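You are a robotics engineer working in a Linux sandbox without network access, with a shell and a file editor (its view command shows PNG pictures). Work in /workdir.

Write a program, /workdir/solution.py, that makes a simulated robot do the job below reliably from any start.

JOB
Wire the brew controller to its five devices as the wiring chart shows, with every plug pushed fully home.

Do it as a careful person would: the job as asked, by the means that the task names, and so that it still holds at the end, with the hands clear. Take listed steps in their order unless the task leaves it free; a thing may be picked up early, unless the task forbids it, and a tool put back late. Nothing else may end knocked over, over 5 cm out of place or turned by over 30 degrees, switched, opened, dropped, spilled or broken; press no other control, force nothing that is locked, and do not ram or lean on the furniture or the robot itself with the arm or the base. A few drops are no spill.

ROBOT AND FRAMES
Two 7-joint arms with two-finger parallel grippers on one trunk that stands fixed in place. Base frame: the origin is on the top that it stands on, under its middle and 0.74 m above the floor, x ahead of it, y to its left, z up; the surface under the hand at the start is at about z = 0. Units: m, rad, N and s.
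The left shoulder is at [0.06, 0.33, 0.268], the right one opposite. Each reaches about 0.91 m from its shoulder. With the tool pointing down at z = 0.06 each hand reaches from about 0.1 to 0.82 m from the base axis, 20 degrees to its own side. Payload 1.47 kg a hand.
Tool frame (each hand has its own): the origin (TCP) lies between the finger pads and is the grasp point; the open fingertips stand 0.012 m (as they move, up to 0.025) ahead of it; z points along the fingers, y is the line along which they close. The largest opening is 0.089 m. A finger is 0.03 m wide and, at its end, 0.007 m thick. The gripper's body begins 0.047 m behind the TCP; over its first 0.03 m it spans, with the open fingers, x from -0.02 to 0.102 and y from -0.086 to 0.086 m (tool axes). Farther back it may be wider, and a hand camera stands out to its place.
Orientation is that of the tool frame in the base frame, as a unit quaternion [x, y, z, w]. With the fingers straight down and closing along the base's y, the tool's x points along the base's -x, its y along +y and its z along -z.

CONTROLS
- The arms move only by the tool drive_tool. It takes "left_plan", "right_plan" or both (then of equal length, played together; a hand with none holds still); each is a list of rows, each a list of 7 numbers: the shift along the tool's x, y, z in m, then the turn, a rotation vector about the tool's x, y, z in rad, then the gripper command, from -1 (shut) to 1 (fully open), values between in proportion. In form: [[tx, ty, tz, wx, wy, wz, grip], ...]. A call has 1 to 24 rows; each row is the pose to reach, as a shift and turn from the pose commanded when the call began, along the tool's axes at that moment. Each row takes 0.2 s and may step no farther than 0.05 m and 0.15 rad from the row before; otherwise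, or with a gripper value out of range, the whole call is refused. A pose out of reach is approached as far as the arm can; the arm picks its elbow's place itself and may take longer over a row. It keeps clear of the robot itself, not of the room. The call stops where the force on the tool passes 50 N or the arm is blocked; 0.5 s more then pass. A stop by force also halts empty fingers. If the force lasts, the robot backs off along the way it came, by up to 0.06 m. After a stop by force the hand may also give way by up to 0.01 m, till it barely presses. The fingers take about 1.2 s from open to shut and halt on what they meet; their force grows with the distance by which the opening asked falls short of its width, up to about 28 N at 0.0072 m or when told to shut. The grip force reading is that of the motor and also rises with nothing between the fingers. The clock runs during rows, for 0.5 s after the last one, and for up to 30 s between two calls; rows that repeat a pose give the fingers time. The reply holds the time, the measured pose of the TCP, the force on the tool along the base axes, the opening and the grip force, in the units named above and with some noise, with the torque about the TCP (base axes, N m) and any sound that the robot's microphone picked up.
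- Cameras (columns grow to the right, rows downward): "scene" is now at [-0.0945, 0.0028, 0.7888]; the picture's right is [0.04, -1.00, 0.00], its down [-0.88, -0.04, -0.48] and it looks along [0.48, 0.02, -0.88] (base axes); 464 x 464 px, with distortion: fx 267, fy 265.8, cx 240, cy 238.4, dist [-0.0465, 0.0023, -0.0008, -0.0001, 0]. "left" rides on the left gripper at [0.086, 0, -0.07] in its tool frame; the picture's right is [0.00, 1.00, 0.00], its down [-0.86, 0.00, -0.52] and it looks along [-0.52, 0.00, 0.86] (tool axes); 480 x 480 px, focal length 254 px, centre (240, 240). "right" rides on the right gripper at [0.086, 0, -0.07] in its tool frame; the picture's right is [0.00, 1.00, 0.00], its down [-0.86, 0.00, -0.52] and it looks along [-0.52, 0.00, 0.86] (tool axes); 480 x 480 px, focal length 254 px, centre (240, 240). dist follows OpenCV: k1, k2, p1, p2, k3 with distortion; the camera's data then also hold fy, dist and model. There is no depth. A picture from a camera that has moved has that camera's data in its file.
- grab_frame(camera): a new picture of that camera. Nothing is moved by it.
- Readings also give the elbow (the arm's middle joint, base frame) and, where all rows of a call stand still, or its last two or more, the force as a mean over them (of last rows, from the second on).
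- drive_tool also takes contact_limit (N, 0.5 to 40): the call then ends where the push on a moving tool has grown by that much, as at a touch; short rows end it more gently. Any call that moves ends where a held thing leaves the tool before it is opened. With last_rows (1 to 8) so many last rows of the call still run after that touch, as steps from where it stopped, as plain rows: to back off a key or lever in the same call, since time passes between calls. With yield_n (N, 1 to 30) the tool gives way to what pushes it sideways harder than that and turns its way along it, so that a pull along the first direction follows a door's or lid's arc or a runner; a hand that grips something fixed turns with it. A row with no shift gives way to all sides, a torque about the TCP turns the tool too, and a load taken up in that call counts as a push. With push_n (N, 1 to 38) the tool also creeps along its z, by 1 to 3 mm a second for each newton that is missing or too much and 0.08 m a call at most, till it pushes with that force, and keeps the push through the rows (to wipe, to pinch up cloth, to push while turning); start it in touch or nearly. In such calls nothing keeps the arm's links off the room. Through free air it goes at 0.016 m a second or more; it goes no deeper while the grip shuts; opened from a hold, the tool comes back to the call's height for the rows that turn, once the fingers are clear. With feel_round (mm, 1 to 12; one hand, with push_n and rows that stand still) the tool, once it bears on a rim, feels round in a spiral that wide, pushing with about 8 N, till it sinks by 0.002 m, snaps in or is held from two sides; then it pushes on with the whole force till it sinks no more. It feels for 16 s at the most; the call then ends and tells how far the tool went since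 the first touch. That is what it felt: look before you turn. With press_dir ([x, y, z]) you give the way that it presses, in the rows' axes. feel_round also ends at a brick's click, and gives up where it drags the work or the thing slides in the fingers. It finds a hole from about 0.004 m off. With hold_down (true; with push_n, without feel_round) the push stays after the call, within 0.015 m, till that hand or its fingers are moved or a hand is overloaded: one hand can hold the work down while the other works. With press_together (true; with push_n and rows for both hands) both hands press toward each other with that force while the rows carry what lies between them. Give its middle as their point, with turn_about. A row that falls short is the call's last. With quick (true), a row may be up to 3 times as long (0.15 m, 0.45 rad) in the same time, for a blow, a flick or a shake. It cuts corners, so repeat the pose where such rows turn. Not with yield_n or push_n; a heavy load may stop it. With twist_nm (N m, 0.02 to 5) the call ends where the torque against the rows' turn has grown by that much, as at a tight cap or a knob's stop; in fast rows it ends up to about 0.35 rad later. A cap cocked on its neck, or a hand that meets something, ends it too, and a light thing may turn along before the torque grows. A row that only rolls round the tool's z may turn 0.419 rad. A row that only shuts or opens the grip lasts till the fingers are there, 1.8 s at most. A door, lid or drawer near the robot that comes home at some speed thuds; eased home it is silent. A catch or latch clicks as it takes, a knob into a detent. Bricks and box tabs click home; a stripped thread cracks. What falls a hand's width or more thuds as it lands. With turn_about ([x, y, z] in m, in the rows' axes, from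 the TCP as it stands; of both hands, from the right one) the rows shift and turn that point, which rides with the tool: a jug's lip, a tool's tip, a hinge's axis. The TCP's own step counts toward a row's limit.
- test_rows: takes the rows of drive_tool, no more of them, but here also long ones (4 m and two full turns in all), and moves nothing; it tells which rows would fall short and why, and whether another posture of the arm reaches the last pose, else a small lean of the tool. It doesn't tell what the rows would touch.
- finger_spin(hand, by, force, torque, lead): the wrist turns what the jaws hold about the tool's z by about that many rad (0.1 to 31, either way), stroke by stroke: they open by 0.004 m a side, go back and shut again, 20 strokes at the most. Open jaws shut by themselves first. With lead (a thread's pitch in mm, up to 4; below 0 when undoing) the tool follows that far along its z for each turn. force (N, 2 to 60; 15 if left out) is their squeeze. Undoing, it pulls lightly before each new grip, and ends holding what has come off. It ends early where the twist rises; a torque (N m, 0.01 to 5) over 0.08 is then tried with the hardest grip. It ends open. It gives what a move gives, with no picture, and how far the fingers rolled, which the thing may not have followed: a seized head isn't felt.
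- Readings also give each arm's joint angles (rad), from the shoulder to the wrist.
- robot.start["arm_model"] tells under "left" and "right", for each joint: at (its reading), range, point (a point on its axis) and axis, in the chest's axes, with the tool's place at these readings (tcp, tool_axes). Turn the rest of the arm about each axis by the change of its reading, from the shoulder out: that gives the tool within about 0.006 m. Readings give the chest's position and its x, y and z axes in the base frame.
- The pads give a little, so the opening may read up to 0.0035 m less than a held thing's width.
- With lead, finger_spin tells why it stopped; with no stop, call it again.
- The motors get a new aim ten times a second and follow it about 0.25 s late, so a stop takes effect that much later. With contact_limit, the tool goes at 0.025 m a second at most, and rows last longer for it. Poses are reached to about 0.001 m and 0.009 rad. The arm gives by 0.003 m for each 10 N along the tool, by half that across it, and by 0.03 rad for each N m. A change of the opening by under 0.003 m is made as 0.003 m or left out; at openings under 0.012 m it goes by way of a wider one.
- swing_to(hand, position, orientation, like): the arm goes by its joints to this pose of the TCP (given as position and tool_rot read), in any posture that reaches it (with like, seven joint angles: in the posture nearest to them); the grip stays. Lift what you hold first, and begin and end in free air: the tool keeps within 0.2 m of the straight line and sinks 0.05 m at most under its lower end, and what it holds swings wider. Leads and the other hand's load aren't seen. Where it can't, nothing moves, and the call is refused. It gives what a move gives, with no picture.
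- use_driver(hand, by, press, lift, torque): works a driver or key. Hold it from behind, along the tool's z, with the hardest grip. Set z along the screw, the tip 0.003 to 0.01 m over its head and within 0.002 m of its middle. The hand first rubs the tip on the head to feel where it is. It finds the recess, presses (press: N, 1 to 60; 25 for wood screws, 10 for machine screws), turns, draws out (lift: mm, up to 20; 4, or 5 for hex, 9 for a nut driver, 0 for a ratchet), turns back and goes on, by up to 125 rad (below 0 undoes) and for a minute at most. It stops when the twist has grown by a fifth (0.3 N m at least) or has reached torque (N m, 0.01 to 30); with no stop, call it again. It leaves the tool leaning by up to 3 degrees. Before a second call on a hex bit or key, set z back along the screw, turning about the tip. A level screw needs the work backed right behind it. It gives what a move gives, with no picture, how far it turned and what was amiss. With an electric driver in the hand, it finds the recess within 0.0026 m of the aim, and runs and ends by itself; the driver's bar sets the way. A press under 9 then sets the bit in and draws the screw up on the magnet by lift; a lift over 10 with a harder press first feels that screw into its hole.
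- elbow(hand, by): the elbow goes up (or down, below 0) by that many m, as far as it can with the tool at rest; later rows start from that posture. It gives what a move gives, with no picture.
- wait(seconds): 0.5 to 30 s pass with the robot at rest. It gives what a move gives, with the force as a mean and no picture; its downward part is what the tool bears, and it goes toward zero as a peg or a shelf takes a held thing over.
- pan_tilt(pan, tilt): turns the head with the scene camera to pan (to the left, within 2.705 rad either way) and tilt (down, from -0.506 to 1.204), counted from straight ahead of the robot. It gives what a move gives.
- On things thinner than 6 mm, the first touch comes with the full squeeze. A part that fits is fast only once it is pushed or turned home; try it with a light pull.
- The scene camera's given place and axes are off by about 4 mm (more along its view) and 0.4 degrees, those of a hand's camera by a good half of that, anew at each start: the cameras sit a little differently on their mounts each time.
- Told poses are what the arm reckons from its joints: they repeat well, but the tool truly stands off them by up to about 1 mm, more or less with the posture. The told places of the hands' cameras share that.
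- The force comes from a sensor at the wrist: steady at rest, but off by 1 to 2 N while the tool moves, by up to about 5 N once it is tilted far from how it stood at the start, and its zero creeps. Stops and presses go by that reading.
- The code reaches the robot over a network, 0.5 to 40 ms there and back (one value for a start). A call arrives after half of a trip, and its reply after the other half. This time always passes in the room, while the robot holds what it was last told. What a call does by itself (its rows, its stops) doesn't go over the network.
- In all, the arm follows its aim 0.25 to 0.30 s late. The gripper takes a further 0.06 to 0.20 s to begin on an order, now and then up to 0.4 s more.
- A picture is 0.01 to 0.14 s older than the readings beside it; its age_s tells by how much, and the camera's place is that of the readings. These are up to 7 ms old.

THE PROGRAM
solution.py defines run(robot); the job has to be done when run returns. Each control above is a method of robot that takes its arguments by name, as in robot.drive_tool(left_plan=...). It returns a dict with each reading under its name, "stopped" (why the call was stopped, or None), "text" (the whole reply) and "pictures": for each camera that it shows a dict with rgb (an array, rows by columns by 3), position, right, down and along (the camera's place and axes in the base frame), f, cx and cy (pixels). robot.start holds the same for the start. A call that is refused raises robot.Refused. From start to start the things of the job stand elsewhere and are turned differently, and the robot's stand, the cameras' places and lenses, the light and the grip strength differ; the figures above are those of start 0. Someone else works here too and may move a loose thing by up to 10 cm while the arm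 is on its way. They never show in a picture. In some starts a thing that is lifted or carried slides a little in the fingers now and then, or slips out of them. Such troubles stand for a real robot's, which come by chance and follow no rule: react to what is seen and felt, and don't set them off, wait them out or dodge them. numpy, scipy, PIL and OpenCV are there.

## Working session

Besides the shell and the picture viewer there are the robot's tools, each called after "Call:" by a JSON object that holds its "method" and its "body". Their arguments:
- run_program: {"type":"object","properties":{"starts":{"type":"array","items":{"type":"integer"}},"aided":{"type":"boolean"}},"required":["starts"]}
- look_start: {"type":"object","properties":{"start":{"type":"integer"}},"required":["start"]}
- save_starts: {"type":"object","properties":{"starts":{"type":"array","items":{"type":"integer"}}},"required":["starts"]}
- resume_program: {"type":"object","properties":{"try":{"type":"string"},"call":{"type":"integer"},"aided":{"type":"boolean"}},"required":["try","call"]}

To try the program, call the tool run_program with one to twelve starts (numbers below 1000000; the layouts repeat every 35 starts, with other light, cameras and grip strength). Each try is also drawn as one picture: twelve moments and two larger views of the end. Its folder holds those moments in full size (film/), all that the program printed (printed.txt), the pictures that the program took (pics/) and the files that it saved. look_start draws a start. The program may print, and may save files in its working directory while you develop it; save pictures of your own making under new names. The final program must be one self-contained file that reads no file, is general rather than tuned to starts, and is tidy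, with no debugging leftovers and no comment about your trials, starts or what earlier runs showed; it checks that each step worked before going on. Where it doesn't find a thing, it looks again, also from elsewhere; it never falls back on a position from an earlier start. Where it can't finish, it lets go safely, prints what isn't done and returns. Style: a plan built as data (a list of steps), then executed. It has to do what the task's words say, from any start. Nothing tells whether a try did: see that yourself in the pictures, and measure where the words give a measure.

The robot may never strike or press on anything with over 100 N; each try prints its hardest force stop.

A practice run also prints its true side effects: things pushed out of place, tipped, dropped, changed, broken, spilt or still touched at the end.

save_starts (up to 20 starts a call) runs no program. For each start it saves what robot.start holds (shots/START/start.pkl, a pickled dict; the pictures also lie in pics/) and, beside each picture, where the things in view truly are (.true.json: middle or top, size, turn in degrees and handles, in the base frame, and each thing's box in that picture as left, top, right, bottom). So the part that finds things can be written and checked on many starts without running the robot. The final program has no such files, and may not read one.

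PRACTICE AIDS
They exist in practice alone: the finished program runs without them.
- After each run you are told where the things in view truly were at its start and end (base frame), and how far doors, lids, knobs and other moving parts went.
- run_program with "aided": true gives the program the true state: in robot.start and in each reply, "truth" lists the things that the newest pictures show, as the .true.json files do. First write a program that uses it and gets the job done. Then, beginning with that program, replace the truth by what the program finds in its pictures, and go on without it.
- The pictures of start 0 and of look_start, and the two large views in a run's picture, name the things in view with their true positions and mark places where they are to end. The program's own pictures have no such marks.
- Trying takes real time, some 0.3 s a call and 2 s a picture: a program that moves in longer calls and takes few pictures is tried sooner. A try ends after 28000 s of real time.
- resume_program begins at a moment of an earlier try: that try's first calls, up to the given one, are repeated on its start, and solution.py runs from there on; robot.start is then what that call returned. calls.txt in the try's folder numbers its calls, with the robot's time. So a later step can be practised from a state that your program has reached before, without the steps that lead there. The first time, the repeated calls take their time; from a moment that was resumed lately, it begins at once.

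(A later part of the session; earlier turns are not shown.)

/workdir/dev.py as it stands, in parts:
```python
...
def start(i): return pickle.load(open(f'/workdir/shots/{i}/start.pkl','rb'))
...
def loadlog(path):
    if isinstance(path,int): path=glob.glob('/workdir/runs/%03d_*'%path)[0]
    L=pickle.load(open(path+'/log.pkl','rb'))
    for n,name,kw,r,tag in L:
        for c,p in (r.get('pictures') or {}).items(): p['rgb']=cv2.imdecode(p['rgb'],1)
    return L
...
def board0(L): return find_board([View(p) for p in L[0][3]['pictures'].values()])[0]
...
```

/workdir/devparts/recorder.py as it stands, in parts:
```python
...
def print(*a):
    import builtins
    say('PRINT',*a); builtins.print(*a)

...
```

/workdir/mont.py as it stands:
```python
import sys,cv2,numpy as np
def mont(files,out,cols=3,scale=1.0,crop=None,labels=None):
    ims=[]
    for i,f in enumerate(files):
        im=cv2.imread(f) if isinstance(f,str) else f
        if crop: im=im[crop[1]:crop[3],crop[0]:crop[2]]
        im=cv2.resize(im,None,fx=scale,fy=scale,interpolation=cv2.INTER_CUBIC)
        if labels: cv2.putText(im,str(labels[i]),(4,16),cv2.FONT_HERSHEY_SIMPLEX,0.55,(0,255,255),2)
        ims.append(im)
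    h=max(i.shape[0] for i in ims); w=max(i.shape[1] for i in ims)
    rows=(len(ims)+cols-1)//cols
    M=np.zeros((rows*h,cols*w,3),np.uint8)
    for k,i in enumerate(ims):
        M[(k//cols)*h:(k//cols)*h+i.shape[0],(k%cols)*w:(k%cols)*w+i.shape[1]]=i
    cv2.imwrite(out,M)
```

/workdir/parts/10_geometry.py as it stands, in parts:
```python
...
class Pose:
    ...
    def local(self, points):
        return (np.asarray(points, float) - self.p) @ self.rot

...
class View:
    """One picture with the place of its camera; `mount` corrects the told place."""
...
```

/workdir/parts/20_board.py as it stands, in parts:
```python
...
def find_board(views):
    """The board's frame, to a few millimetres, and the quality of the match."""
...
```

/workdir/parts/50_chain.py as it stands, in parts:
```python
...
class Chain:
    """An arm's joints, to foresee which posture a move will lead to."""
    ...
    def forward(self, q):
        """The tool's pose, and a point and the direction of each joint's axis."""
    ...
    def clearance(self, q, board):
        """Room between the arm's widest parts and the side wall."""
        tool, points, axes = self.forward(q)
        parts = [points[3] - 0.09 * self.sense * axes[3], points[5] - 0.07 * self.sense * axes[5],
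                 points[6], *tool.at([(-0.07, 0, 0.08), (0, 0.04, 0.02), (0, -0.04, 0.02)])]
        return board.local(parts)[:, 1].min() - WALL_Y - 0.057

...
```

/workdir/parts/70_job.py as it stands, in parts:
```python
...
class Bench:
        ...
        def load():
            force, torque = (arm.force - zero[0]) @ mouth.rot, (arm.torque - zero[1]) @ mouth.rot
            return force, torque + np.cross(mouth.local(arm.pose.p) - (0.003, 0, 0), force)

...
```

```bash
cd /workdir && cat parts/70_job.py
```

```text
# ---------------------------------------------------------------- doing the job

# Places along the board and turns of the hand from which the sockets' holes are looked at.
HOLE_VIEWS = [("left", 0.23, 0.2), ("left", 0.04, -0.35), ("left", 0.04, 0.45),
              ("right", -0.23, -0.3), ("right", -0.04, 0.3), ("right", -0.04, -0.45)]
# Places from which the table is looked over, and those that are added in turn while something isn't found.
SURVEY = [(-0.03, y, 0.24) for y in (0.25, 0.0, -0.25)]
SEARCHES = [[], [(-0.02, y, 0.19) for y in (0.32, 0.13, -0.13, -0.32)],
            [(-0.13, y, 0.24) for y in (0.3, 0.1, -0.1, -0.3)]]


@dataclass
class Move:
    """How an arm gets to a hold, and where it lays the plug down; with no place, the plug goes into its socket."""
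    arm: Arm
    route: list
    hold: Hold
    way_out: list
    place: Pose
    clutter: Clutter


def way_down(hold, place):
    """A slanting way down, which lays the plug out ahead of the hold."""
    ahead = np.interp(hold.back, (0, 0.08, 0.16), (0, 0.08, 0))
    return [lifted(place.level.shifted(ahead * hold.plug.pose.level.rot[:, 0])), place]


def way_in(socket, front):
    """The hand's poses above the socket, before it and with the plug home; `front` is the plug in the hand."""
    tip = KINDS[SOCKETS[socket][1]].tip
    above, before, home = [placed(x, SOCKETS[socket][0], SOCKET_Z) @ front.inverse()
                           for x in (-tip - 0.024, -tip - 0.009, 0.0)]
    return [above.shifted(0.03 * UP), before, home]


def in_hand(hand, plug):
    """Where the fingers have a plug once they have closed on it and so brought it into line."""
    x, _, z = hand.local(plug.p)
    return placed(x, 0, z, 0, plug.pitch - hand.pitch)


class Bench:
    """The two arms, the plan, and what is known of the board."""

    def __init__(self, robot, plan):
        self.robot, self.plan = robot, plan
        self.arms = {side: Arm(robot, side) for side in ("left", "right")}
        self.busy = "left"
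        self.board, self.latest = None, None
        self.mirages = []

    @property
    def seated(self):
        return [step.socket for step in self.plan if step.state != LOOSE]

    # ---- looking

    def use(self, side):
        """An arm to work with, once the other is out of its way."""
        self.arms["right" if side == "left" else "left"].retire(self.board)
        self.busy = side
        self.arms[side].rise(self.board)
        return self.arms[side]

    def view_from(self, pose, sides):
        """A picture by the first of the arms that can bring its hand to a pose."""
        self.arms[self.busy].rise(self.board)
        for side in sides:
            route = self.arms[side].best_route([self.board @ pose], self.board)[1]
            if route:
                arm = self.use(side)
                arm.follow(route)
                arm.drive([arm.pose])
                return arm.look()
        raise Setback("no arm can look from there")

    def view_down(self, place, side=None):
        """A picture of the table from a place, by the given arm or the busy one unless the other is much nearer."""
        y = self.board.at(place)[1] + (0.13 if (side or self.busy) == "left" else -0.13)
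        return self.view_from(placed(*place, 0, -0.25), ("left", "right") if y > 0 else ("right", "left"))

    def find_sockets(self):
        """Finds the board roughly, from farther off if need be, and then exactly by its sockets' holes."""
        views = [View(picture) for picture in self.robot.start["pictures"].values()]
        for pan in (None, 0.0, 0.35, -0.35):
            if pan is not None:
                for arm in self.arms.values():
                    arm.retire(self.board)
                self.robot.pan_tilt(pan=pan, tilt=0.95)
                views.append(View(self.robot.grab_frame(camera="scene")["pictures"]["scene"]))
            self.board, match = find_board(views)
            if match < 0.45:
                continue
            self.robot.tag = 'holes'  # DEV
            close = [self.view_from(placed(0, y, 0, yaw) @ placed(-0.045, 0, 0.115, 0, 0.3), [side])
                     for side, y, yaw in HOLE_VIEWS]
            self.board, mounts, holes = fit_board(close, self.board)
            say('board', match, self.board.p, self.board.yaw, len(holes))  # DEV
            if all(sum(side == seer for seer, _ in holes) >= 4 for side in self.arms):
                for side, arm in self.arms.items():
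                    arm.mount = mounts[side]
                return
        raise Setback("the sockets are not to be found")

    def take_stock(self, places):
        """Looks the table and the sockets over, and brings each step up to date."""
        self.robot.tag = 'survey'  # DEV
        places = sorted(places, key=lambda place: place[1], reverse=self.busy == "left")
        views = {place: self.view_down(place, "left") for place in places}
        sights = [Sight(views[place], self.board, SOCKET_Z) for place in SURVEY]
        for step in self.plan:
            self.check_seat(step, sights)
            step.compare(portrait(sights, self.board, step.socket))
        self.match_plugs([Sight(view, self.board) for view in views.values()])

    def check_seat(self, step, sights):
        """Compares a step's socket with what is known of it; a second look decides where the two differ."""
        def seen(sights):
            plug = plug_at(sights, step.colour, step.socket)
            if plug is None:
                return LOOSE, None
            if step is self.latest and step.pulls < MOST_PULLS and pinches(plug):
                return PINCHING, plug
            return HOME if step.state == HOME and -plug.pose.p[0] < step.leeway else HALF_IN, plug

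        if not step.offered:
            return
        state, step.plug = seen(sights)
        if state != step.state:
            self.robot.tag = 'seat'  # DEV
            say('  doubt', self.robot.n, step.socket, step.state, '->', state, step.plug and (step.plug.pose.p[0], step.plug.score))  # DEV
            place = (-0.02, np.clip(SOCKETS[step.socket][0], -0.28, 0.28), 0.19)
            step.state, step.plug = seen([Sight(self.view_down(place), self.board, SOCKET_Z)])
            say('  again', step.state, step.plug and (step.plug.pose.p[0], step.plug.score))  # DEV
        if step.state == LOOSE:
            step.fall_back()

    def loose_plugs(self, sights, colour):
        return loose_plugs(sights, colour, [socket for socket in WIRING[colour] if socket in self.seated])

    def match_plugs(self, sights):
        """Gives each open step the loose plug on its socket's side; a hooked cord is freed by its left plug."""
        for colour in WIRING:
            steps = [step for step in self.plan if step.colour == colour and step.state == LOOSE]
            plugs = self.loose_plugs(sights, colour) if steps else []
            plugs.sort(key=lambda plug: sum(m.colour == colour and m.apart(plug) < 0.008 for m in self.mirages))
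            plugs = sorted(plugs[:len(steps)], key=lambda plug: -plug.middle[1])
            for step, plug, hook in zip(steps, plugs + [None, None], [hook_of(plugs), None]):
                step.plug, step.hook = plug, hook

    def inspect(self, step):
        """Measures how a step's plug lies, from both sides and, after a miss, from farther back as well."""
        self.robot.tag = 'side ' + step.colour  # DEV
        (x, y, _), across = step.plug.middle, step.plug.pose.level.rot[:, 1] * (0.05, 0.11, 0)
        across *= np.sign(across[1] + 1e-9) * (1 if self.busy == "left" else -1)
        centre = np.array([min(x + 0.04, -abs(across[0])), np.clip(y, -0.28, 0.28), 0.19])
        places = [centre + across, centre - across] + [(max(x - 0.06, -0.13), centre[1], 0.24)] * (step.misses > 0)
        sights = [Sight(self.view_down(place), self.board) for place in places]
        plugs = [measure(sights, plug) for plug in self.loose_plugs(sights, step.colour)
                 if plug.apart(step.plug) < 0.02]
        plugs = [plug for plug in plugs if plug.score > 0.42]
        if not plugs:
            self.mirages.append(step.plug)
            raise Setback("the plug is not where it was seen")
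        step.plug = max(plugs, key=lambda plug: plug.score - 20 * plug.apart(step.plug))
        return sights

    # ---- choosing

    def choose(self, step, sights):
        """The best way on for a step: straight into the socket, or to a free place first."""
        clutter, options = Clutter(sights, step.plug), []
        for hold in holds_of(step.plug, cord_course(sights, step.plug), step.roll):
            failures = sum(hold.entrance.distance(hand)[0] < 0.01 for hand in step.failed_holds)
            cost = hold.cost + 5 * clutter.mess(hold) + 1.5 * failures
            options.append((cost + 2 + 0.6 * step.shifts, hold, True))
            if hold.firm:
                options.append((cost, hold, False))
        best, least, tried = None, np.inf, []
        for cost, hold, shift in sorted(options, key=lambda option: option[0]):
            if cost + 0.7 > least:
                break
            folded = fold_room(self.board.at([hold.hand.p, hold.entrance.p])).min() < 0
            sort = shift, hold.backwards, round(hold.hand.yaw, 1), round(hold.hand.pitch, 1), folded
            rooms = (hand_room(pose, hold.opening, self.seated) for pose in (hold.hand, hold.entrance))
            if sort in tried or min(rooms) < 0.002:
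                continue
            way_out, freed = hold.way_out(clutter.covers(hold), self.board, self.seated)
            if not (shift or freed):
                continue
            tried.append(sort)
            way_out += way_over(hold.hand, step.hook) if step.hook else []
            place = free_place(clutter, hold, step.shift_wanted(), self.board, self.seated) if shift else None
            way = [hold.lookout.at_height(max(hold.lookout.p[2], SWING_Z)), hold.entrance, hold.hand, *way_out,
                   *(way_down(hold, place) if shift else way_in(step.socket, in_hand(hold.hand, step.plug.pose)))]
            for arm in self.arms.values():
                strain, route = arm.best_route([self.board @ pose for pose in way], self.board)
                if cost + strain < least:
                    best, least = Move(arm, route, hold, way_out, place, clutter), cost + strain
        if best is None:
            raise Setback("no hand can get at the plug")
        dev_choice(self, best, least)  # DEV
        return best

    def approach(self, step):
        """Brings a hand over the plug, and settles on a move by what its camera sees from there."""
        sights = self.inspect(step)
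        move = self.choose(step, sights)
        for last in (False, False, True):
            arm, aim = self.use(move.arm.side), move.hold
            arm.follow(move.route)
            arm.opening = aim.opening
            arm.move(self.board @ aim.lookout)
            arm.fingers(aim.opening)
            self.robot.tag = 'close ' + step.colour  # DEV
            sight = Sight(arm.look(), self.board)
            if aim.back < 0.1 and sight.sees(step.plug.middle):
                fit, score = settle([sight], step.colour, step.plug.fit)
                if score < 0.25 or np.linalg.norm((fit - step.plug.fit)[:3]) > 0.006:
                    step.failed_holds.append(aim.entrance)
                    raise Setback("the plug is no longer where it was seen")
            if last:
                return move
            sights.append(sight)
            step.plug = measure(sights, step.plug)
            dev_error(self, step.plug)  # DEV
            move = self.choose(step, sights)
            far, angle = aim.hand.distance(move.hold.hand)
            if move.arm is arm and far < 0.03 and angle < 0.5 and move.route[-1][5] * arm.joints[5] > 0:
                return move

    # ---- handling

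    def grasp(self, arm, hold):
        """Closes the fingers on a hold; tells where the plug's front sits in the hand."""
        self.robot.tag = 'take'  # DEV
        arm.opening, arm.heard = hold.opening, []
        arm.move(self.board @ hold.entrance.at_height(CARRY_Z + 0.02), within=0.001)
        arm.fingers(hold.opening)
        for pose in (hold.entrance, hold.hand.at_height(hold.entrance.p[2]), hold.hand):
            if arm.pose.distance(self.board @ pose)[0] > 0.002 and arm.glide(self.board @ pose, 0.04, contact_limit=4):
                arm.drive([arm.pose.shifted(0.001 * UP)])
                break
        hand, plug, kind = self.board.inverse() @ arm.pose, hold.plug.pose, kind_of(hold.plug.colour)
        if hand.distance(hold.hand)[0] > 0.005:
            raise Setback("the fingers can't get down round the lead")
        arm.fingers(0)
        say('  gap', arm.gap, hold.hand.local(hand.p))  # DEV
        on_body = LEAST_BODY < arm.gap < np.hypot(kind.width, 2 * PLUG_Z) + 0.0005
        if not (0.002 < arm.gap < 0.0105 if hold.back else on_body or LEAST_NECK < arm.gap < 0.0085):
            raise Setback("the fingers don't hold the lead as they should")
        if on_body and abs(plug.p[2] - PLUG_Z) < 0.001 and not kind.flat:
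            plug = plug.at_height(arm.gap / 2)
        front = in_hand(hand, plug)
        if not on_body:
            front.p[0] = max(front.p[0], -min(GRIPS))
        return front

    def draw_out(self, move):
        """Lifts a held lead; where another cord holds the fingers back, they give way to it and go up."""
        arm = move.arm
        drawn = arm.creep(self.board @ move.way_out[0], 4)
        if not (drawn and arm.creep(self.board @ move.way_out[1], 4)):
            arm.give_way(self.board)
            arm.rise(self.board, CARRY_Z, attempts=3)
        if not drawn and not move.place and move.clutter.covers(move.hold):
            raise Setback("another cord may still lie on the plug")
        if not all(arm.creep(self.board @ pose) for pose in move.way_out[2:]):
            raise Setback("the cord doesn't come up from behind the bells")

    def lay_down(self, arm, hold, place):
        self.robot.tag = 'lay'  # DEV
        above, below = way_down(hold, place)
        if not arm.creep(self.board @ Pose(above.p, place.rot)):
            below = lifted(self.board.inverse() @ arm.pose).at_height(place.p[2])
        arm.creep(self.board @ below.shifted(0.002 * UP), 4)

    def lay_flat(self, move, step, front):
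        """Lays down a flat plug that has rolled: away from its mate, which untwists the cord, and tipped over."""
        arm, outwards = move.arm, 1 if step.socket == WIRING[step.colour][0] else -1
        for aside, lean in ((0.06, 0.75), (0.06, 0.55), (0.06, 0), (0, 0.75), (0, 0.55), (0, 0)):
            wish, roll = np.array([-0.03, aside * outwards, 0]), lean * outwards * (-1) ** (step.topples // 2)
            place = free_place(move.clutter, move.hold, wish, self.board, self.seated)
            over = placed(0, 0, 0, roll=roll - move.hold.hand.roll)
            tipped = place.shifted(0.016 * lean * UP) @ front @ over @ front.inverse()
            trail = arm.chain.trace(arm.joints, [self.board @ pose for pose in (lifted(tipped), tipped)])
            if arm.chain.strain(trail, self.board) < np.inf:
                break
        say('  lay flat', aside, roll, tipped.p)  # DEV
        step.topples += lean > 0
        self.lay_down(arm, move.hold, tipped)

    def insert(self, arm, step, front):
        """Brings the held plug into its socket and pushes until it has snapped in and goes no deeper."""
        def depth():
            return mouth.local(arm.pose.at(tip.p))[0]

        kind, mouth = kind_of(step.colour), socket_pose(self.board, step.socket)
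        tip = front @ placed(kind.tip, 0, 0)
        above, before, home = [self.board @ pose for pose in way_in(step.socket, front)]
        self.robot.tag = 'carry'  # DEV
        if not (arm.creep(above, 7 + 2 * min(step.misses, 2)) and arm.creep(before)):
            raise Setback("something holds the lead back")
        if abs(arm.gap - arm.closed_on) > 0.001:
            raise Setback("the plug has slipped in the fingers")
        step.offered = True
        arm.move(before, 0.05, within=0.0003)
        self.robot.tag = 'ready ' + step.colour; arm.look(); self.robot.tag = 'push'  # DEV
        zero = arm.force, arm.torque
        arm.glide(home, 0.012, contact_limit=3)
        dev_state(arm, mouth, tip, zero, 'touch')  # DEV
        if arm.holding and depth() < kind.tip - 0.007:
            arm.drive([arm.pose] * 3, feel_round=4, push_n=8, press_dir=[-1, 0, 0])
            dev_state(arm, mouth, tip, zero, 'felt')  # DEV
        if not (arm.holding and depth() > 0.002 and self.push(arm, mouth, tip, zero)):
            arm.glide(arm.pose.shifted(before.p - home.p), 0.03, contact_limit=35)
            raise Setback("the plug doesn't go home")
        step.state, step.clicked = HOME, True

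    @staticmethod
    def push(arm, mouth, tip, zero):
        """Pushes on, giving way sideways and to a plug that sits tilted; tells whether the plug snapped in."""
        def load():
            force, torque = (arm.force - zero[0]) @ mouth.rot, (arm.torque - zero[1]) @ mouth.rot
            return force, torque + np.cross(mouth.local(arm.pose.p) - (0.003, 0, 0), force)

        pivot, snapped = tip @ placed(-0.008, 0, 0), False
        tilt = (arm.pose @ tip).pitch
        tilt *= abs(tilt) > 0.07
        lowest, highest = min(tip.pitch, 0.0) - 0.16, min(tip.pitch + 0.55, 0.32)
        for _ in range(20):
            start, (force, moment) = mouth.local(arm.pose.at(pivot.p)), load()
            if abs(moment[1]) > 0.1 and not snapped:
                tilt = np.clip(tilt - np.copysign(0.04, moment[1]), lowest, highest)
            aim = start + (0.002, *np.clip(0.00015 * force[1:], -0.001, 0.001))
            arm.drive([mouth @ placed(*aim, 0, tilt) @ pivot.inverse()])
            depth, push = mouth.local(arm.pose.at(pivot.p))[0], -load()[0][0]
            snapped = any("snap" in sound for sound in arm.heard)
            if push > HARDEST_PUSH or (snapped and push > FIRM_PUSH and depth - start[0] < 0.0004):
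                break
            if arm.gap < LEAST_NECK or mouth.local(arm.pose.p)[0] > -0.016 or depth > 0.018:
                break
        dev_state(arm, mouth, tip, zero, 'pushed')  # DEV
        for _ in range(4):
            if np.linalg.norm(arm.force - zero[0]) > 2.5:
                arm.drive([arm.pose.shifted(0.00022 * (arm.force - zero[0]))])
        return snapped

    def pull_out(self, arm, hold):
        """Draws a held plug out of its socket and lowers it to the table."""
        outside = hold.hand @ placed(-0.05, 0, 0)
        if not arm.glide(self.board @ outside, 0.03, contact_limit=35):
            arm.glide(self.board @ outside.at_height(FINGERTIP + 0.004), 0.06, contact_limit=4)

    def mend(self, step):
        """Pushes home a plug that stands out of its socket. One that pinches a cord or won't snap in comes out."""
        kind, mouth = kind_of(step.colour), socket_pose(self.board, step.socket)
        hold = Hold(step.plug, step.plug.pose @ placed(max(GRIPS), 0, FINGERTIP - 0.004), kind.width, max(PLAYS), 0)
        way = [self.board @ pose for pose in (hold.hand.at_height(SWING_Z), hold.hand)]
        routes = {side: arm.best_route(way, self.board) for side, arm in self.arms.items()}
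        arm = self.use(min(routes, key=lambda side: routes[side][0]))
        arm.follow(arm.best_route(way, self.board)[1])
        try:
            tip = self.grasp(arm, hold) @ placed(kind.tip, 0, 0)
            if step.state == PINCHING:
                step.pulls += 1
                self.pull_out(arm, hold)
                raise Setback("it has pinched another cord")
            snapped = self.push(arm, mouth, tip, (arm.force, arm.torque))
            if not snapped and not step.clicked:
                self.pull_out(arm, hold)
                raise Setback("the plug doesn't go home")
            step.state, step.clicked = HOME, True
            if not snapped:
                step.leeway += 0.0015
        except Setback:
            if arm.opening == 0 and not arm.holding:
                step.fall_back()
            raise
        finally:
            self.let_go(arm, hold)

    def let_go(self, arm, hold):
        self.robot.tag = 'letgo'  # DEV
        held = arm.gap if arm.holding else 0.0
        arm.fingers(max(held, hold.width if hold.back else kind_of(hold.plug.colour).width) + 0.009)
        arm.rise(self.board, CLEAR_Z)

    def fetch(self, step):
        """Takes a loose plug to its socket, or to a free place if it can't be held well enough for that.

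        A flat plug that the fingers don't get by its sides is tried with the hand leaning either way, then laid flat.
        """
        move = self.approach(step)
        arm, hold, kind = move.arm, move.hold, kind_of(step.colour)
        try:
            front = self.grasp(arm, hold)
            askew = kind.flat and not move.place and abs(arm.gap - kind.width) > 0.0015
            if askew and arm.gap < LEAST_BODY:
                raise Setback("the fingers have missed the plug's body")
            if askew and step.lean_otherwise():
                return
            self.draw_out(move)
            if move.place:
                self.lay_down(arm, hold, move.place)
                step.shifts += 1
            elif askew:
                self.lay_flat(move, step, front)
            else:
                self.insert(arm, step, front)
        except Setback:
            step.failed_holds.append(hold.entrance)
            if step.roll and not arm.holding:
                step.lean_otherwise()
            if arm.holding and arm.pose.p[2] > hold.hand.p[2] + 0.012:
                arm.glide(self.board @ lifted(self.board.inverse() @ arm.pose), 0.08, contact_limit=8)
                self.lay_down(arm, hold, free_place(move.clutter, hold, np.zeros(3), self.board, self.seated))
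            raise
        finally:
            self.let_go(arm, hold)

    # ---- following the plan

    def next_step(self):
        """The step to work on now, or None where no open step's plug is in sight."""
        steps = [step for step in self.plan if step.state != HOME and step.plug and step.tries < MOST_TRIES]
        return next(iter([step for step in steps if step.state != LOOSE] or easiest_order(steps)), None)

    def attempt(self, step):
        """One try at a step. A plug that has just been laid down comes next; one that keeps failing has to wait."""
        say('==', self.robot.n, step.colour, step.socket, step.plug.pose.p[:2], round(step.plug.pose.yaw, 2), 'HALF' * (step.state == HALF_IN), 'unseen', [s.socket for s in self.plan if not s.plug])  # DEV
        self.latest = step
        try:
            (self.fetch if step.state == LOOSE else self.mend)(step)
            step.urgency = 4 - step.shifts
            say('SEATED', self.robot.n, self.seated)  # DEV
        except Setback as setback:
            print(f"The {step.colour} plug for {step.socket} needs another try: {setback}.")
            step.urgency = 4 - 2 * (step.misses + 1) ** 2
        step.tries += 1

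    def work(self):
        """Goes on until the pictures show every plug home, or nothing more can be done."""
        fruitless = 0
        while fruitless < 2 * len(SEARCHES):
            try:
                self.take_stock(SURVEY + SEARCHES[fruitless % len(SEARCHES)])
            except Setback as setback:
                print(f"Looking again: {setback}.")
                fruitless += 1
                continue
            if all(step.state == HOME for step in self.plan):
                say('seat', self.robot.n, *[(s.socket, round(float(s.plug.pose.p[0]), 4), round(float(s.plug.score), 2)) for s in self.plan])  # DEV
                return
            step = self.next_step()
            fruitless = 0 if step else fruitless + 1
            if step:
                self.attempt(step)

    def stand_back(self):
        for arm in self.arms.values():
            try:
                arm.retire(self.board)
            except Setback as setback:
                print(f"The {arm.side} arm stays where it is: {setback}.")


def run(robot):
    plan = [Step(colour, socket) for colour, sockets in WIRING.items() for socket in sockets]
    bench = Bench(robot, plan)
    try:
        bench.find_sockets()
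        bench.work()
    except (Setback, robot.Refused) as setback:
        print(f"Stopping: {setback}.")
    bench.stand_back()
    undone = [f"Not done: the {step.colour} lead is {step.state} {step.socket}." for step in plan if step.state != HOME]
    print("\n".join(undone) or "All ten plugs are home.")
```

```bash
cd /workdir && ls runs/047_start203 && grep -n -i "block" runs/047_start203/calls.txt | head -30; echo; tail -60 runs/047_start203/printed.txt | cut -c1-220; cat calls.py
```

```text
calls.txt
dev.txt
film
film.png
log.pkl
pics
printed.txt
solution.py

The white plug for FAN needs another try: the plug doesn't go home.
All ten plugs are home.
from dev import *
L=loadlog(sys.argv[1]); b=board0(L); s='left'
for n,name,kw,r,tag in L:
    if int(sys.argv[2])<=n<=int(sys.argv[3]) and 'left_position' in r:
        s=kw.get('hand') or ('left' if 'left_plan' in kw else 'right')
        P=Pose(np.array(r[s+'_position']),Rotation.from_quat(r[s+'_tool_rot']).as_matrix()@DOWN)
        print(n,tag,name[:5],s[0],np.round(b.local(P.p),3),'yaw %.2f'%P.yaw,np.round(r[s+'_ft_force'],1),r[s+'_finger_gap'],(r['stopped'] or '')[:110],[l for l in r['text'].splitlines() if 'heard' in l] or '')
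```

```bash
cd /workdir && cat runs/047_start203/dev.txt | cut -c1-220 | tail -80; python calls.py runs/047_start203 0 100000 | grep -n -i -B2 -A1 "block" | cut -c1-260 | head -80
```

```text
== 11 white FAN [-0.211, -0.2269] -0.78  unseen []
  choose 25 left cost 1.27 mess 0.00 grip -0.020     pitch 0.30 to None
  seen white 0.85 tilt 120 err [0.6, 1.9, -0.5] 24
  choose 31 right cost 1.37 mess 0.00 grip -0.015     pitch 0.55 to None
  seen white 0.86 tilt 120 err [0.6, 1.6, -0.6] 23
  choose 38 right cost 1.29 mess 0.00 grip -0.015     pitch 0.55 to None
  gap 0.0212 [0.0003, -0.0004, -0.0004]
  snag 45 [-0.2275, -0.2091, 0.1152] [0.1999, -0.1003, -0.1]
  snag 48 [-0.226, -0.2126, 0.1304] [0.2999, -0.1004, 0.2]
  snag 51 [-0.2243, -0.215, 0.1337] [0.2996, -0.3004, -0.3]
  snag 54 [-0.2218, -0.2208, 0.16] [0.1001, 0.0999, 0.0]
  snag 57 [-0.2209, -0.2207, 0.2131] [-0.1, 0.0001, 0.0]
  snag 60 [-0.2218, -0.2216, 0.2218] [0.1001, 0.0999, 0.1]
SEATED 62 ['HEATER', 'controller HEAT', 'BATTERY', 'controller POWER', 'controller TEMP', 'TEMP', 'controller pH', 'pH', 'controller FAN']
== 73 white FAN [-0.2102, -0.2268] -0.8  unseen []
  choose 92 left cost 1.75 mess 0.00 grip -0.014    roll 0.33 pitch 0.55 to None
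  seen white 0.85 tilt 120 err [-0.2, 1.6, -0.0] 23
  choose 97 left cost 1.67 mess 0.00 grip -0.014    roll 0.33 pitch 0.55 to None
  gap 0.0145 [-0.0001, -0.0004, -0.0006]
SEATED 103 ['HEATER', 'controller HEAT', 'BATTERY', 'controller POWER', 'controller TEMP', 'TEMP', 'controller pH', 'pH', 'controller FAN']
== 114 white FAN [-0.211, -0.2293] -0.96  unseen []
  choose 130 right cost 1.13 mess 0.00 grip -0.020    roll -0.33 pitch 0.30 to None
  seen white 0.86 tilt 120 err [0.2, 1.7, -0.3] 22
  choose 134 right cost 1.24 mess 0.00 grip -0.014    roll -0.33 pitch 0.55 to None
  gap 0.0185 [-0.0004, 0.0001, -0.0009]
   touch [0.3, -0.2, 0.4] [0.0, -0.0, 0.3] [-0.7, -0.1, 0.1] 
   felt [1.7, -0.9, -0.6] [-1.0, 4.0, 0.1] [-1.1, -0.5, 0.2] 
PRINT The white plug for FAN needs another try: the plug doesn't go home.
== 166 white FAN [-0.2037, -0.227] -0.83  unseen []
  choose 185 right cost 1.41 mess 0.00 grip -0.020  (0.0, -0.012, 0.013)  roll -0.33 pitch 0.30 to None
  seen white 0.83 tilt 118 err [0.5, 1.6, 1.8] 12
  choose 189 right cost 1.59 mess 0.00 grip -0.014  (0.0, -0.012, 0.013)  roll -0.33 pitch 0.55 to None
  gap 0.0172 [0.0003, 0.0003, -0.0001]
   touch [0.9, 0.3, 0.8] [-0.1, -0.2, -0.3] [-0.8, 0.5, 0.8] 
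   felt [3.0, -0.8, 0.3] [0.0, 0.2, 0.9] [-8.6, 4.5, 14.1] 
   pushed [9.1, -0.9, -0.1] [0.0, -0.2, 0.0] [-22.9, 1.8, 6.5] ['heard: snap']
SEATED 221 ['HEATER', 'controller HEAT', 'BATTERY', 'controller POWER', 'controller TEMP', 'TEMP', 'controller pH', 'pH', 'controller FAN', 'FAN']
seat 232 ('HEATER', 0.0005, 0.85) ('controller HEAT', -0.0005, 0.84) ('BATTERY', 0.0025, 0.8) ('controller POWER', 0.0025, 0.7) ('controller TEMP', -0.0015, 0.72) ('TEMP', 0.0005, 0.76) ('controller pH', -0.0015, 0.85) (
PRINT All ten plugs are home.
36-42 take drive r [-0.226 -0.212  0.03 ] yaw -0.44 [0.2 0.6 0.4] 0.0212  
37-43 letgo drive r [-0.226 -0.212  0.03 ] yaw -0.44 [0.  0.5 0.3] 0.0296  
38:44 letgo drive r [-0.227 -0.213  0.115] yaw -0.44 [0.  0.1 0. ] 0.0296 stopped in row 6 (right hand): the arm was blocked (forearm on something outside); the commanded pose is now t 
39-45 letgo elbow r [-0.227 -0.213  0.115] yaw -0.44 [0.1 0.2 0. ] 0.0296  
40-46 letgo drive r [-0.224 -0.215  0.114] yaw -0.44 [0.1 0.1 0. ] 0.0296  
41:47 letgo drive r [-0.226 -0.215  0.131] yaw -0.43 [0.1 0.1 0.4] 0.0296 stopped in row 3 (right hand): the arm was blocked (forearm on something outside); the commanded pose is now t 
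42:48 letgo elbow r [-0.226 -0.217  0.13 ] yaw -0.44 [0.2 0.2 0.3] 0.0296 stopped (right hand): the arm was blocked (forearm on something outside); the commanded pose is now the measur 
43-49 letgo drive r [-0.222 -0.218  0.132] yaw -0.43 [-0.3  0.6 -0.3] 0.0296  
44:50 letgo drive r [-0.224 -0.218  0.134] yaw -0.42 [ 0.   0.3 -0.1] 0.0296 stopped in row 2 (right hand): the arm was blocked (forearm on something outside); the commanded pose is now t 
45:51 letgo elbow r [-0.224 -0.219  0.134] yaw -0.42 [ 0.2  0.  -0.2] 0.0296 stopped (right hand): the arm was blocked (forearm on something outside); the commanded pose is now the measur 
46-52 letgo drive r [-0.22  -0.224  0.13 ] yaw -0.42 [ 0.1  0.4 -0.1] 0.0296  
47:53 letgo drive r [-0.222 -0.224  0.16 ] yaw -0.41 [-0.1  0.4  0.2] 0.0296 stopped in row 3 (right hand): the arm was blocked (forearm on something outside); the commanded pose is now t 
48:54 letgo elbow r [-0.221 -0.225  0.16 ] yaw -0.41 [0.  0.4 0.1] 0.0296 stopped (right hand): the arm was blocked (forearm on something outside); the commanded pose is now the measur 
49-55 letgo drive r [-0.22  -0.223  0.16 ] yaw -0.41 [ 0.1  0.4 -0.2] 0.0296  
50:56 letgo drive r [-0.221 -0.224  0.213] yaw -0.40 [-0.1  0.2  0.2] 0.0296 stopped in row 4 (right hand): the arm was blocked (forearm on something outside); the commanded pose is now t 
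51:57 letgo elbow r [-0.22  -0.225  0.213] yaw -0.40 [-0.2  0.3  0.1] 0.0296 stopped (right hand): the arm was blocked (forearm on something outside); the commanded pose is now the measur 
52-58 letgo drive r [-0.221 -0.225  0.213] yaw -0.40 [0.1 0.3 0.3] 0.0296  
53:59 letgo drive r [-0.222 -0.225  0.222] yaw -0.40 [0.  0.4 0.4] 0.0296 stopped in row 2 (right hand): the arm was blocked (forearm on something outside); the commanded pose is now t 
54:60 letgo elbow r [-0.221 -0.226  0.222] yaw -0.40 [0.  0.4 0.2] 0.0296 stopped (right hand): the arm was blocked (forearm on something outside); the commanded pose is now the measur 
55-61 letgo drive r [-0.22  -0.225  0.223] yaw -0.40 [ 0.  -0.1 -0.1] 0.0296  
```

```bash
cd /workdir && sed -n 1,200p dev.py | head -90; cat > blk.py <<'EOF'
from dev import *
import pickle
def show(run, start, side, lo, hi):
    L=loadlog(run); b=board0(L)
    st=pickle.load(open(f'shots/{start}/start.pkl','rb'))
    ch=Chain(st,side)
    print(run, 'board', b.p, b.yaw)
    for n,name,kw,r,tag in L:
        if lo<=n<=hi and side+'_position' in r and name!='grab_frame':
            q=np.array(r[side+'_joint angles'])
            tool,pts,axes=ch.forward(q)
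            B=b.local(pts)
            print(n,tag[:6],name[:5],'q',np.round(q,2),'elb',np.round(B[3],3),'wr',np.round(B[5],3),'ax3',np.round(axes[3]*ch.sense,2),'clr %.3f'%ch.clearance(q,b),'BLOCK' if 'block' in (r['stopped'] or '') else '')
show(sys.argv[1], int(sys.argv[2]), sys.argv[3], int(sys.argv[4]), int(sys.argv[5]))
EOF
python blk.py runs/047_start203 203 right 30 66 | cut -c1-220
```

```text
import glob,pickle,json,time,sys
say=dev_error=dev_choice=dev_state=lambda *a:None
exec(''.join(open(f).read() for f in sorted(glob.glob('/workdir/parts/*.py'))))
from mont import mont
def start(i): return pickle.load(open(f'/workdir/shots/{i}/start.pkl','rb'))
def truth(i):
    return json.load(open(f'/workdir/shots/{i}/pics/000_scene.true.json'))['things']
def loadlog(path):
    if isinstance(path,int): path=glob.glob('/workdir/runs/%03d_*'%path)[0]
    L=pickle.load(open(path+'/log.pkl','rb'))
    for n,name,kw,r,tag in L:
        for c,p in (r.get('pictures') or {}).items(): p['rgb']=cv2.imdecode(p['rgb'],1)
    return L
def bgr(rgb): return np.ascontiguousarray(np.clip(rgb,0,255).astype(np.uint8)[:,:,::-1])
np.set_printoptions(precision=4,suppress=True,linewidth=160)
def views_of(L,tagstart):
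    out=[]
    for n,name,kw,r,tag in L:
        if 'left_position' in r: last=r
        if name=='grab_frame' and tag.startswith(tagstart):
            c=kw['camera']
            tool=Pose(np.array(last[c+'_position']),Rotation.from_quat(last[c+'_tool_rot']).as_matrix()@DOWN) if c!='scene' else None
            v=View(r['pictures'][c],c); v.hand=tool; v.tag=tag; v.n=n; v.reply=r; v.last=last; out.append(v)
    return out
def board0(L): return find_board([View(p) for p in L[0][3]['pictures'].values()])[0]
def ortho(v,board,z=0.005,res=0.001,x=(-0.36,0.04),y=(-0.42,0.44)):
    P=board.at(mesh(np.arange(x[1],x[0],-res),np.arange(y[1],y[0],-res),z)[:,:,0]); px=v.project(P)
    return bgr(v.sample(px,method=cv2.INTER_CUBIC)*v.shows(px)[...,None])
def up(v): return bgr(v.rgb)[::-1,::-1].copy()
COL={'red':(0,0,255),'black':(60,60,60),'yellow':(0,220,255),'blue':(255,80,0),'white':(255,255,255)}
def draw_top(T,plugs=(),s=1.0):
    im=np.zeros((*T.SIZE,3),np.float32); im[T.seen]=(90,140,120)
    for c,m in T.shares.items(): im=im*(1-m[...,None])+m[...,None]*np.array(COL[c])
    im=cv2.resize(im.astype(np.uint8)[::-1,::-1].copy(),None,fx=s,fy=s)
    def px(P): c=(np.asarray(P)[...,:2]-T.CORNER)/T.CELL; return np.round((np.stack([T.SIZE[1]-0.5-c[...,1],T.SIZE[0]-0.5-c[...,0]],-1)*s-0.5)*16).astype(np.int32)
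    for p in plugs:
        k=kind_of(p.colour); w=k.width/2
        cv2.polylines(im,[px(p.pose.at([(0,w,0),(-BODY,w,0),(-BODY,-w,0),(0,-w,0),(0,0,0),(k.tip,0,0),(0,0,0)]))],True,(255,0,255),1,cv2.LINE_AA,4)
        if len(p.cord): cv2.polylines(im,[px(p.cord)],False,(255,0,255),1,cv2.LINE_AA,4)
        cv2.putText(im,'%.2f'%p.score,tuple((px(p.pose.p)//16+(8,0)).tolist()),0,0.4,(0,0,0),1)
    return im
def true_pose(t,board):
    kind=kind_of(t['name'].split()[0])
    return board.inverse()@placed(*t['centre'],np.radians(t['yaw']+90))@placed(t['size'][2]/2-kind.tip,0,0)
def file_view(p):
    j=json.load(open(p[:-4]+'.json')); j['rgb']=cv2.imread(p)[:,:,::-1]
    v=View(j,p.split('_')[-1][:-4]); v.n=int(p.split('/')[-1].split('_')[0]); return v
def run_views(d):
    return [file_view(p) for p in sorted(glob.glob(d+'/pics/*.png'),key=lambda p:int(p.split('/')[-1].split('_')[0]))]
def run_board(V):
    b=find_board([v for v in V if v.n==0])[0]; close=[v for v in V if v.n>0 and v.side!='scene'][:6]
    b,m,h=fit_board(close,b)
    for v in V:
        if v.side in m: v.remount(m[v.side])
    return b
runs/047_start203 board [0.517 0.052 0.   ] -0.011999999999999946
30 side w drive q [-0.1  -0.44  0.17  2.    0.09  1.6  -2.59] elb [-0.53  -0.372  0.555] wr [-0.189 -0.346  0.636] ax3 [-0.05  1.   -0.07] clr 0.037 
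32 close  drive q [-0.1  -0.44  0.17  2.    0.09  1.6  -2.59] elb [-0.53  -0.372  0.555] wr [-0.189 -0.346  0.636] ax3 [-0.05  1.   -0.07] clr 0.037 
33 close  swing q [-0.1  -0.44  0.17  2.    0.09  1.6  -2.59] elb [-0.53  -0.372  0.555] wr [-0.189 -0.346  0.636] ax3 [-0.05  1.   -0.07] clr 0.037 
34 close  swing q [-0.1  -0.44  0.17  2.    0.09  1.6  -2.59] elb [-0.53  -0.372  0.555] wr [-0.189 -0.345  0.636] ax3 [-0.05  1.   -0.07] clr 0.037 
35 close  swing q [ 0.26 -0.64  0.37  2.71  0.25  1.05 -2.26] elb [-0.588 -0.406  0.532] wr [-0.295 -0.244  0.427] ax3 [-0.52  0.83 -0.22] clr 0.019 
36 close  drive q [ 0.26 -0.58  0.38  2.77  0.26  0.94 -2.26] elb [-0.573 -0.401  0.54 ] wr [-0.293 -0.245  0.397] ax3 [-0.55  0.81 -0.2 ] clr 0.024 
37 close  drive q [ 0.26 -0.58  0.38  2.77  0.26  0.94 -2.26] elb [-0.573 -0.401  0.54 ] wr [-0.293 -0.245  0.397] ax3 [-0.55  0.81 -0.2 ] clr 0.024 
39 take drive q [ 0.25 -0.63  0.67  2.94  0.15  0.63 -1.98] elb [-0.595 -0.392  0.529] wr [-0.348 -0.234  0.336] ax3 [-0.68  0.64 -0.36] clr 0.049 
40 take drive q [ 0.25 -0.63  0.66  2.94  0.15  0.63 -1.98] elb [-0.595 -0.392  0.529] wr [-0.348 -0.234  0.337] ax3 [-0.68  0.64 -0.36] clr 0.049 
41 take drive q [ 0.35 -0.17  0.36  2.94 -0.75  0.32 -1.27] elb [-0.46  -0.37   0.565] wr [-0.303 -0.257  0.272] ax3 [-0.65  0.76 -0.06] clr 0.060 
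42 take drive q [ 0.35 -0.17  0.36  2.94 -0.75  0.32 -1.27] elb [-0.46  -0.37   0.565] wr [-0.303 -0.257  0.272] ax3 [-0.65  0.76 -0.06] clr 0.060 
43 letgo drive q [ 0.35 -0.17  0.36  2.94 -0.75  0.32 -1.27] elb [-0.46  -0.37   0.565] wr [-0.303 -0.257  0.272] ax3 [-0.65  0.76 -0.06] clr 0.060 
44 letgo drive q [ 0.57 -0.56  0.27  2.93 -0.23  0.68 -1.71] elb [-0.553 -0.437  0.544] wr [-0.333 -0.245  0.349] ax3 [-0.71  0.69 -0.14] clr -0.000 BLOCK
45 letgo elbow q [ 0.57 -0.56  0.27  2.93 -0.24  0.68 -1.71] elb [-0.553 -0.437  0.544] wr [-0.333 -0.245  0.349] ax3 [-0.71  0.69 -0.14] clr -0.000 
46 letgo drive q [ 0.56 -0.55  0.27  2.93 -0.24  0.67 -1.72] elb [-0.552 -0.435  0.544] wr [-0.331 -0.246  0.347] ax3 [-0.7   0.7  -0.14] clr 0.001 
47 letgo drive q [ 0.51 -0.61  0.34  2.91 -0.15  0.74 -1.8 ] elb [-0.572 -0.436  0.536] wr [-0.337 -0.242  0.363] ax3 [-0.7   0.69 -0.19] clr 0.000 BLOCK
48 letgo elbow q [ 0.58 -0.6   0.25  2.9  -0.22  0.75 -1.75] elb [-0.561 -0.445  0.539] wr [-0.333 -0.244  0.363] ax3 [-0.7   0.7  -0.14] clr -0.009 BLOCK
49 letgo drive q [ 0.58 -0.6   0.24  2.9  -0.23  0.76 -1.76] elb [-0.561 -0.445  0.539] wr [-0.33  -0.245  0.365] ax3 [-0.7   0.7  -0.14] clr -0.009 
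50 letgo drive q [ 0.51 -0.61  0.32  2.89 -0.16  0.77 -1.82] elb [-0.571 -0.437  0.537] wr [-0.334 -0.241  0.367] ax3 [-0.69  0.7  -0.18] clr -0.001 BLOCK
51 letgo elbow q [ 0.49 -0.61  0.35  2.89 -0.14  0.77 -1.83] elb [-0.573 -0.434  0.536] wr [-0.334 -0.241  0.366] ax3 [-0.69  0.7  -0.2 ] clr 0.002 BLOCK
52 letgo drive q [ 0.48 -0.6   0.34  2.9  -0.16  0.74 -1.84] elb [-0.571 -0.431  0.537] wr [-0.331 -0.245  0.363] ax3 [-0.67  0.71 -0.19] clr 0.003 
53 letgo drive q [ 0.42 -0.69  0.4   2.85 -0.06  0.87 -1.94] elb [-0.596 -0.432  0.525] wr [-0.336 -0.237  0.391] ax3 [-0.65  0.72 -0.25] clr 0.002 BLOCK
54 letgo elbow q [ 0.42 -0.69  0.39  2.85 -0.06  0.87 -1.95] elb [-0.596 -0.432  0.525] wr [-0.336 -0.238  0.391] ax3 [-0.65  0.72 -0.24] clr 0.002 BLOCK
55 letgo drive q [ 0.42 -0.68  0.4   2.84 -0.07  0.87 -1.95] elb [-0.594 -0.43   0.526] wr [-0.334 -0.237  0.392] ax3 [-0.65  0.72 -0.24] clr 0.003 
56 letgo drive q [ 0.38 -0.77  0.4   2.72 -0.03  1.07 -2.03] elb [-0.616 -0.432  0.513] wr [-0.338 -0.229  0.443] ax3 [-0.6   0.75 -0.27] clr -0.001 BLOCK
57 letgo elbow q [ 0.43 -0.75  0.35  2.72 -0.07  1.07 -1.99] elb [-0.608 -0.442  0.516] wr [-0.335 -0.232  0.444] ax3 [-0.62  0.75 -0.23] clr -0.010 BLOCK
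58 letgo drive q [ 0.44 -0.75  0.35  2.73 -0.07  1.07 -1.99] elb [-0.608 -0.442  0.516] wr [-0.336 -0.232  0.444] ax3 [-0.62  0.75 -0.23] clr -0.011 
59 letgo drive q [ 0.37 -0.77  0.4   2.7  -0.03  1.11 -2.04] elb [-0.617 -0.432  0.512] wr [-0.338 -0.227  0.453] ax3 [-0.6   0.75 -0.27] clr -0.001 BLOCK
60 letgo elbow q [ 0.37 -0.77  0.4   2.7  -0.04  1.11 -2.04] elb [-0.616 -0.432  0.513] wr [-0.337 -0.227  0.453] ax3 [-0.6   0.75 -0.27] clr -0.001 BLOCK
61 letgo drive q [ 0.37 -0.76  0.4   2.69 -0.04  1.11 -2.04] elb [-0.615 -0.431  0.514] wr [-0.336 -0.227  0.454] ax3 [-0.6   0.76 -0.27] clr -0.001 
62 letgo drive q [ 0.38 -0.78  0.36  2.57 -0.05  1.25 -2.07] elb [-0.618 -0.435  0.51 ] wr [-0.337 -0.225  0.5  ] ax3 [-0.58  0.78 -0.25] clr -0.006 
63 survey swing q [ 0.24  0.1   0.02  1.85  0.07  1.43 -2.9 ] elb [-0.372 -0.366  0.554] wr [-0.039 -0.271  0.497] ax3 [-0.26  0.97  0.  ] clr 0.046 
64 survey drive q [ 0.24  0.1   0.02  1.85  0.06  1.43 -2.9 ] elb [-0.373 -0.366  0.554] wr [-0.04  -0.271  0.497] ax3 [-0.26  0.97  0.  ] clr 0.046 
66 survey swing q [-0.1  -0.45  0.16  2.    0.09  1.6  -2.58] elb [-0.531 -0.372  0.555] wr [-0.191 -0.347  0.636] ax3 [-0.05  1.   -0.07] clr 0.036 
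```

```bash
cd /workdir && cat > blk2.py <<'EOF'
from dev import *
import pickle,os
rows=[]
for d in sorted(glob.glob('runs/0[2-4]*')):
    if not os.path.exists(d+'/log.pkl'): continue
    s=int(d.split('start')[1])
    try:
        L=pickle.load(open(d+'/log.pkl','rb'))
    except Exception as e: continue
    f=f'shots/{s}/start.pkl'
    if not os.path.exists(f): f='shots/0/start.pkl'
    st=pickle.load(open(f,'rb'))
    ch=Chain(st,'right')
    try:
        f2=f'shots/{s}/start.pkl' if os.path.exists(f'shots/{s}/start.pkl') else None
        if f2 is None:
            pics=L[0][3]['pictures']
            for p in pics.values(): p['rgb']=cv2.imdecode(p['rgb'],1)
            b=board0(L)
        else: b=find_board([View(p) for p in st['pictures'].values()])[0]
    except Exception as e:
        print(d,'skip',e); continue
    low=[];last=None
    for n,name,kw,r,tag in L:
        if 'right_position' in r:
            q=np.array(r['right_joint angles'])
            if name=='drive_tool' and 'right_plan' in kw:
                c=ch.clearance(q,b)
                if c<0.018: low.append((n,tag[:5],round(c,3),round(q[3],2),round(q[5],2),'B' if 'block' in (r['stopped'] or '') else ''))
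    print(d,round(b.p[1],3),len(low),[tuple(map(str,x)) for x in low[:6]],flush=True)
EOF
timeout 570 python blk2.py | cut -c1-330
```

```text
runs/020_start0 -0.001 0 []
runs/020_start10 0.05 6 [('487', 'take', '-0.001', '2.43', '0.59', ''), ('488', 'take', '-0.003', '2.47', '0.56', ''), ('489', 'take', '-0.005', '2.47', '0.55', ''), ('490', 'take', '-0.005', '2.47', '0.55', ''), ('491', 'take', '-0.005', '2.47', '0.55', ''), ('492', 'take', '0.006', '2.5', '0.53', '')]
runs/020_start5 0.054 0 []
runs/020_start6 0.001 0 []
runs/020_start7 0.003 0 []
runs/020_start9 -0.099 0 []
runs/021_start0 -0.001 0 []
runs/022_start0 -0.001 0 []
runs/023_start0 -0.001 0 []
runs/023_start11 -0.052 0 []
runs/023_start12 0.0 0 []
runs/023_start13 0.001 0 []
runs/023_start14 0.053 0 []
runs/023_start15 0.002 0 []
runs/023_start16 0.001 0 []
runs/023_start17 -0.051 0 []
runs/023_start18 -0.05 0 []
runs/023_start19 0.001 0 []
runs/024_start17 -0.051 0 []
runs/025_start0 -0.001 0 []
runs/025_start1 0.051 0 []
runs/025_start12 0.0 0 []
runs/025_start13 0.001 0 []
runs/025_start17 -0.051 0 []
runs/025_start2 -0.052 0 []
runs/025_start3 0.051 0 []
runs/025_start4 -0.051 0 []
runs/025_start8 0.051 0 []
runs/026_start13 0.001 0 []
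runs/026_start17 -0.051 0 []
runs/026_start4 -0.051 0 []
runs/026_start40 0.05 0 []
runs/026_start41 0.003 0 []
runs/026_start42 -0.001 0 []
runs/026_start44 -0.097 0 []
runs/026_start45 0.051 0 []
runs/026_start46 -0.05 0 []
runs/026_start8 0.051 0 []
runs/028_start38 0.051 0 []
runs/028_start50 0.0 0 []
runs/028_start59 0.051 0 []
runs/028_start80 0.052 2 [('108', 'side ', '0.014', '2.58', '0.85', ''), ('109', 'side ', '0.014', '2.58', '0.85', '')]
runs/029_start80 0.052 0 []
runs/030_start71 0.05 0 []
runs/030_start72 -0.05 0 []
runs/030_start75 0.05 0 []
runs/030_start76 0.001 0 []
runs/030_start77 -0.002 0 []
runs/030_start79 -0.1 0 []
runs/030_start80 0.052 2 [('108', 'side ', '0.015', '2.58', '0.85', ''), ('109', 'side ', '0.015', '2.58', '0.85', '')]
runs/030_start82 0.003 0 []
runs/030_start84 0.052 0 []
runs/030_start86 0.0 0 []
runs/032_start29 0.004 0 []
runs/036_start168 0.051 0 []
runs/037_start168 0.051 0 []
runs/038_start168 0.051 0 []
runs/039_start143 0.049 0 []
runs/040_start143 0.049 0 []
runs/043_start203 0.052 0 []
runs/044_start203 0.052 0 []
runs/045_start203 0.052 3 [('170', 'take', '-0.0', '2.74', '0.89', 'B'), ('171', 'letgo', '-0.0', '2.74', '0.89', ''), ('172', 'letgo', '-0.013', '2.47', '1.29', '')]
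runs/046_start203 0.052 0 []
runs/047_start203 0.052 13 [('44', 'letgo', '-0.0', '2.93', '0.68', 'B'), ('46', 'letgo', '0.001', '2.93', '0.67', ''), ('47', 'letgo', '0.0', '2.91', '0.74', 'B'), ('49', 'letgo', '-0.009', '2.9', '0.76', ''), ('50', 'letgo', '-0.001', '2.89', '0.77', 'B'), ('52', 'letgo', '0.003', '2.9', '0.74', '')]
```

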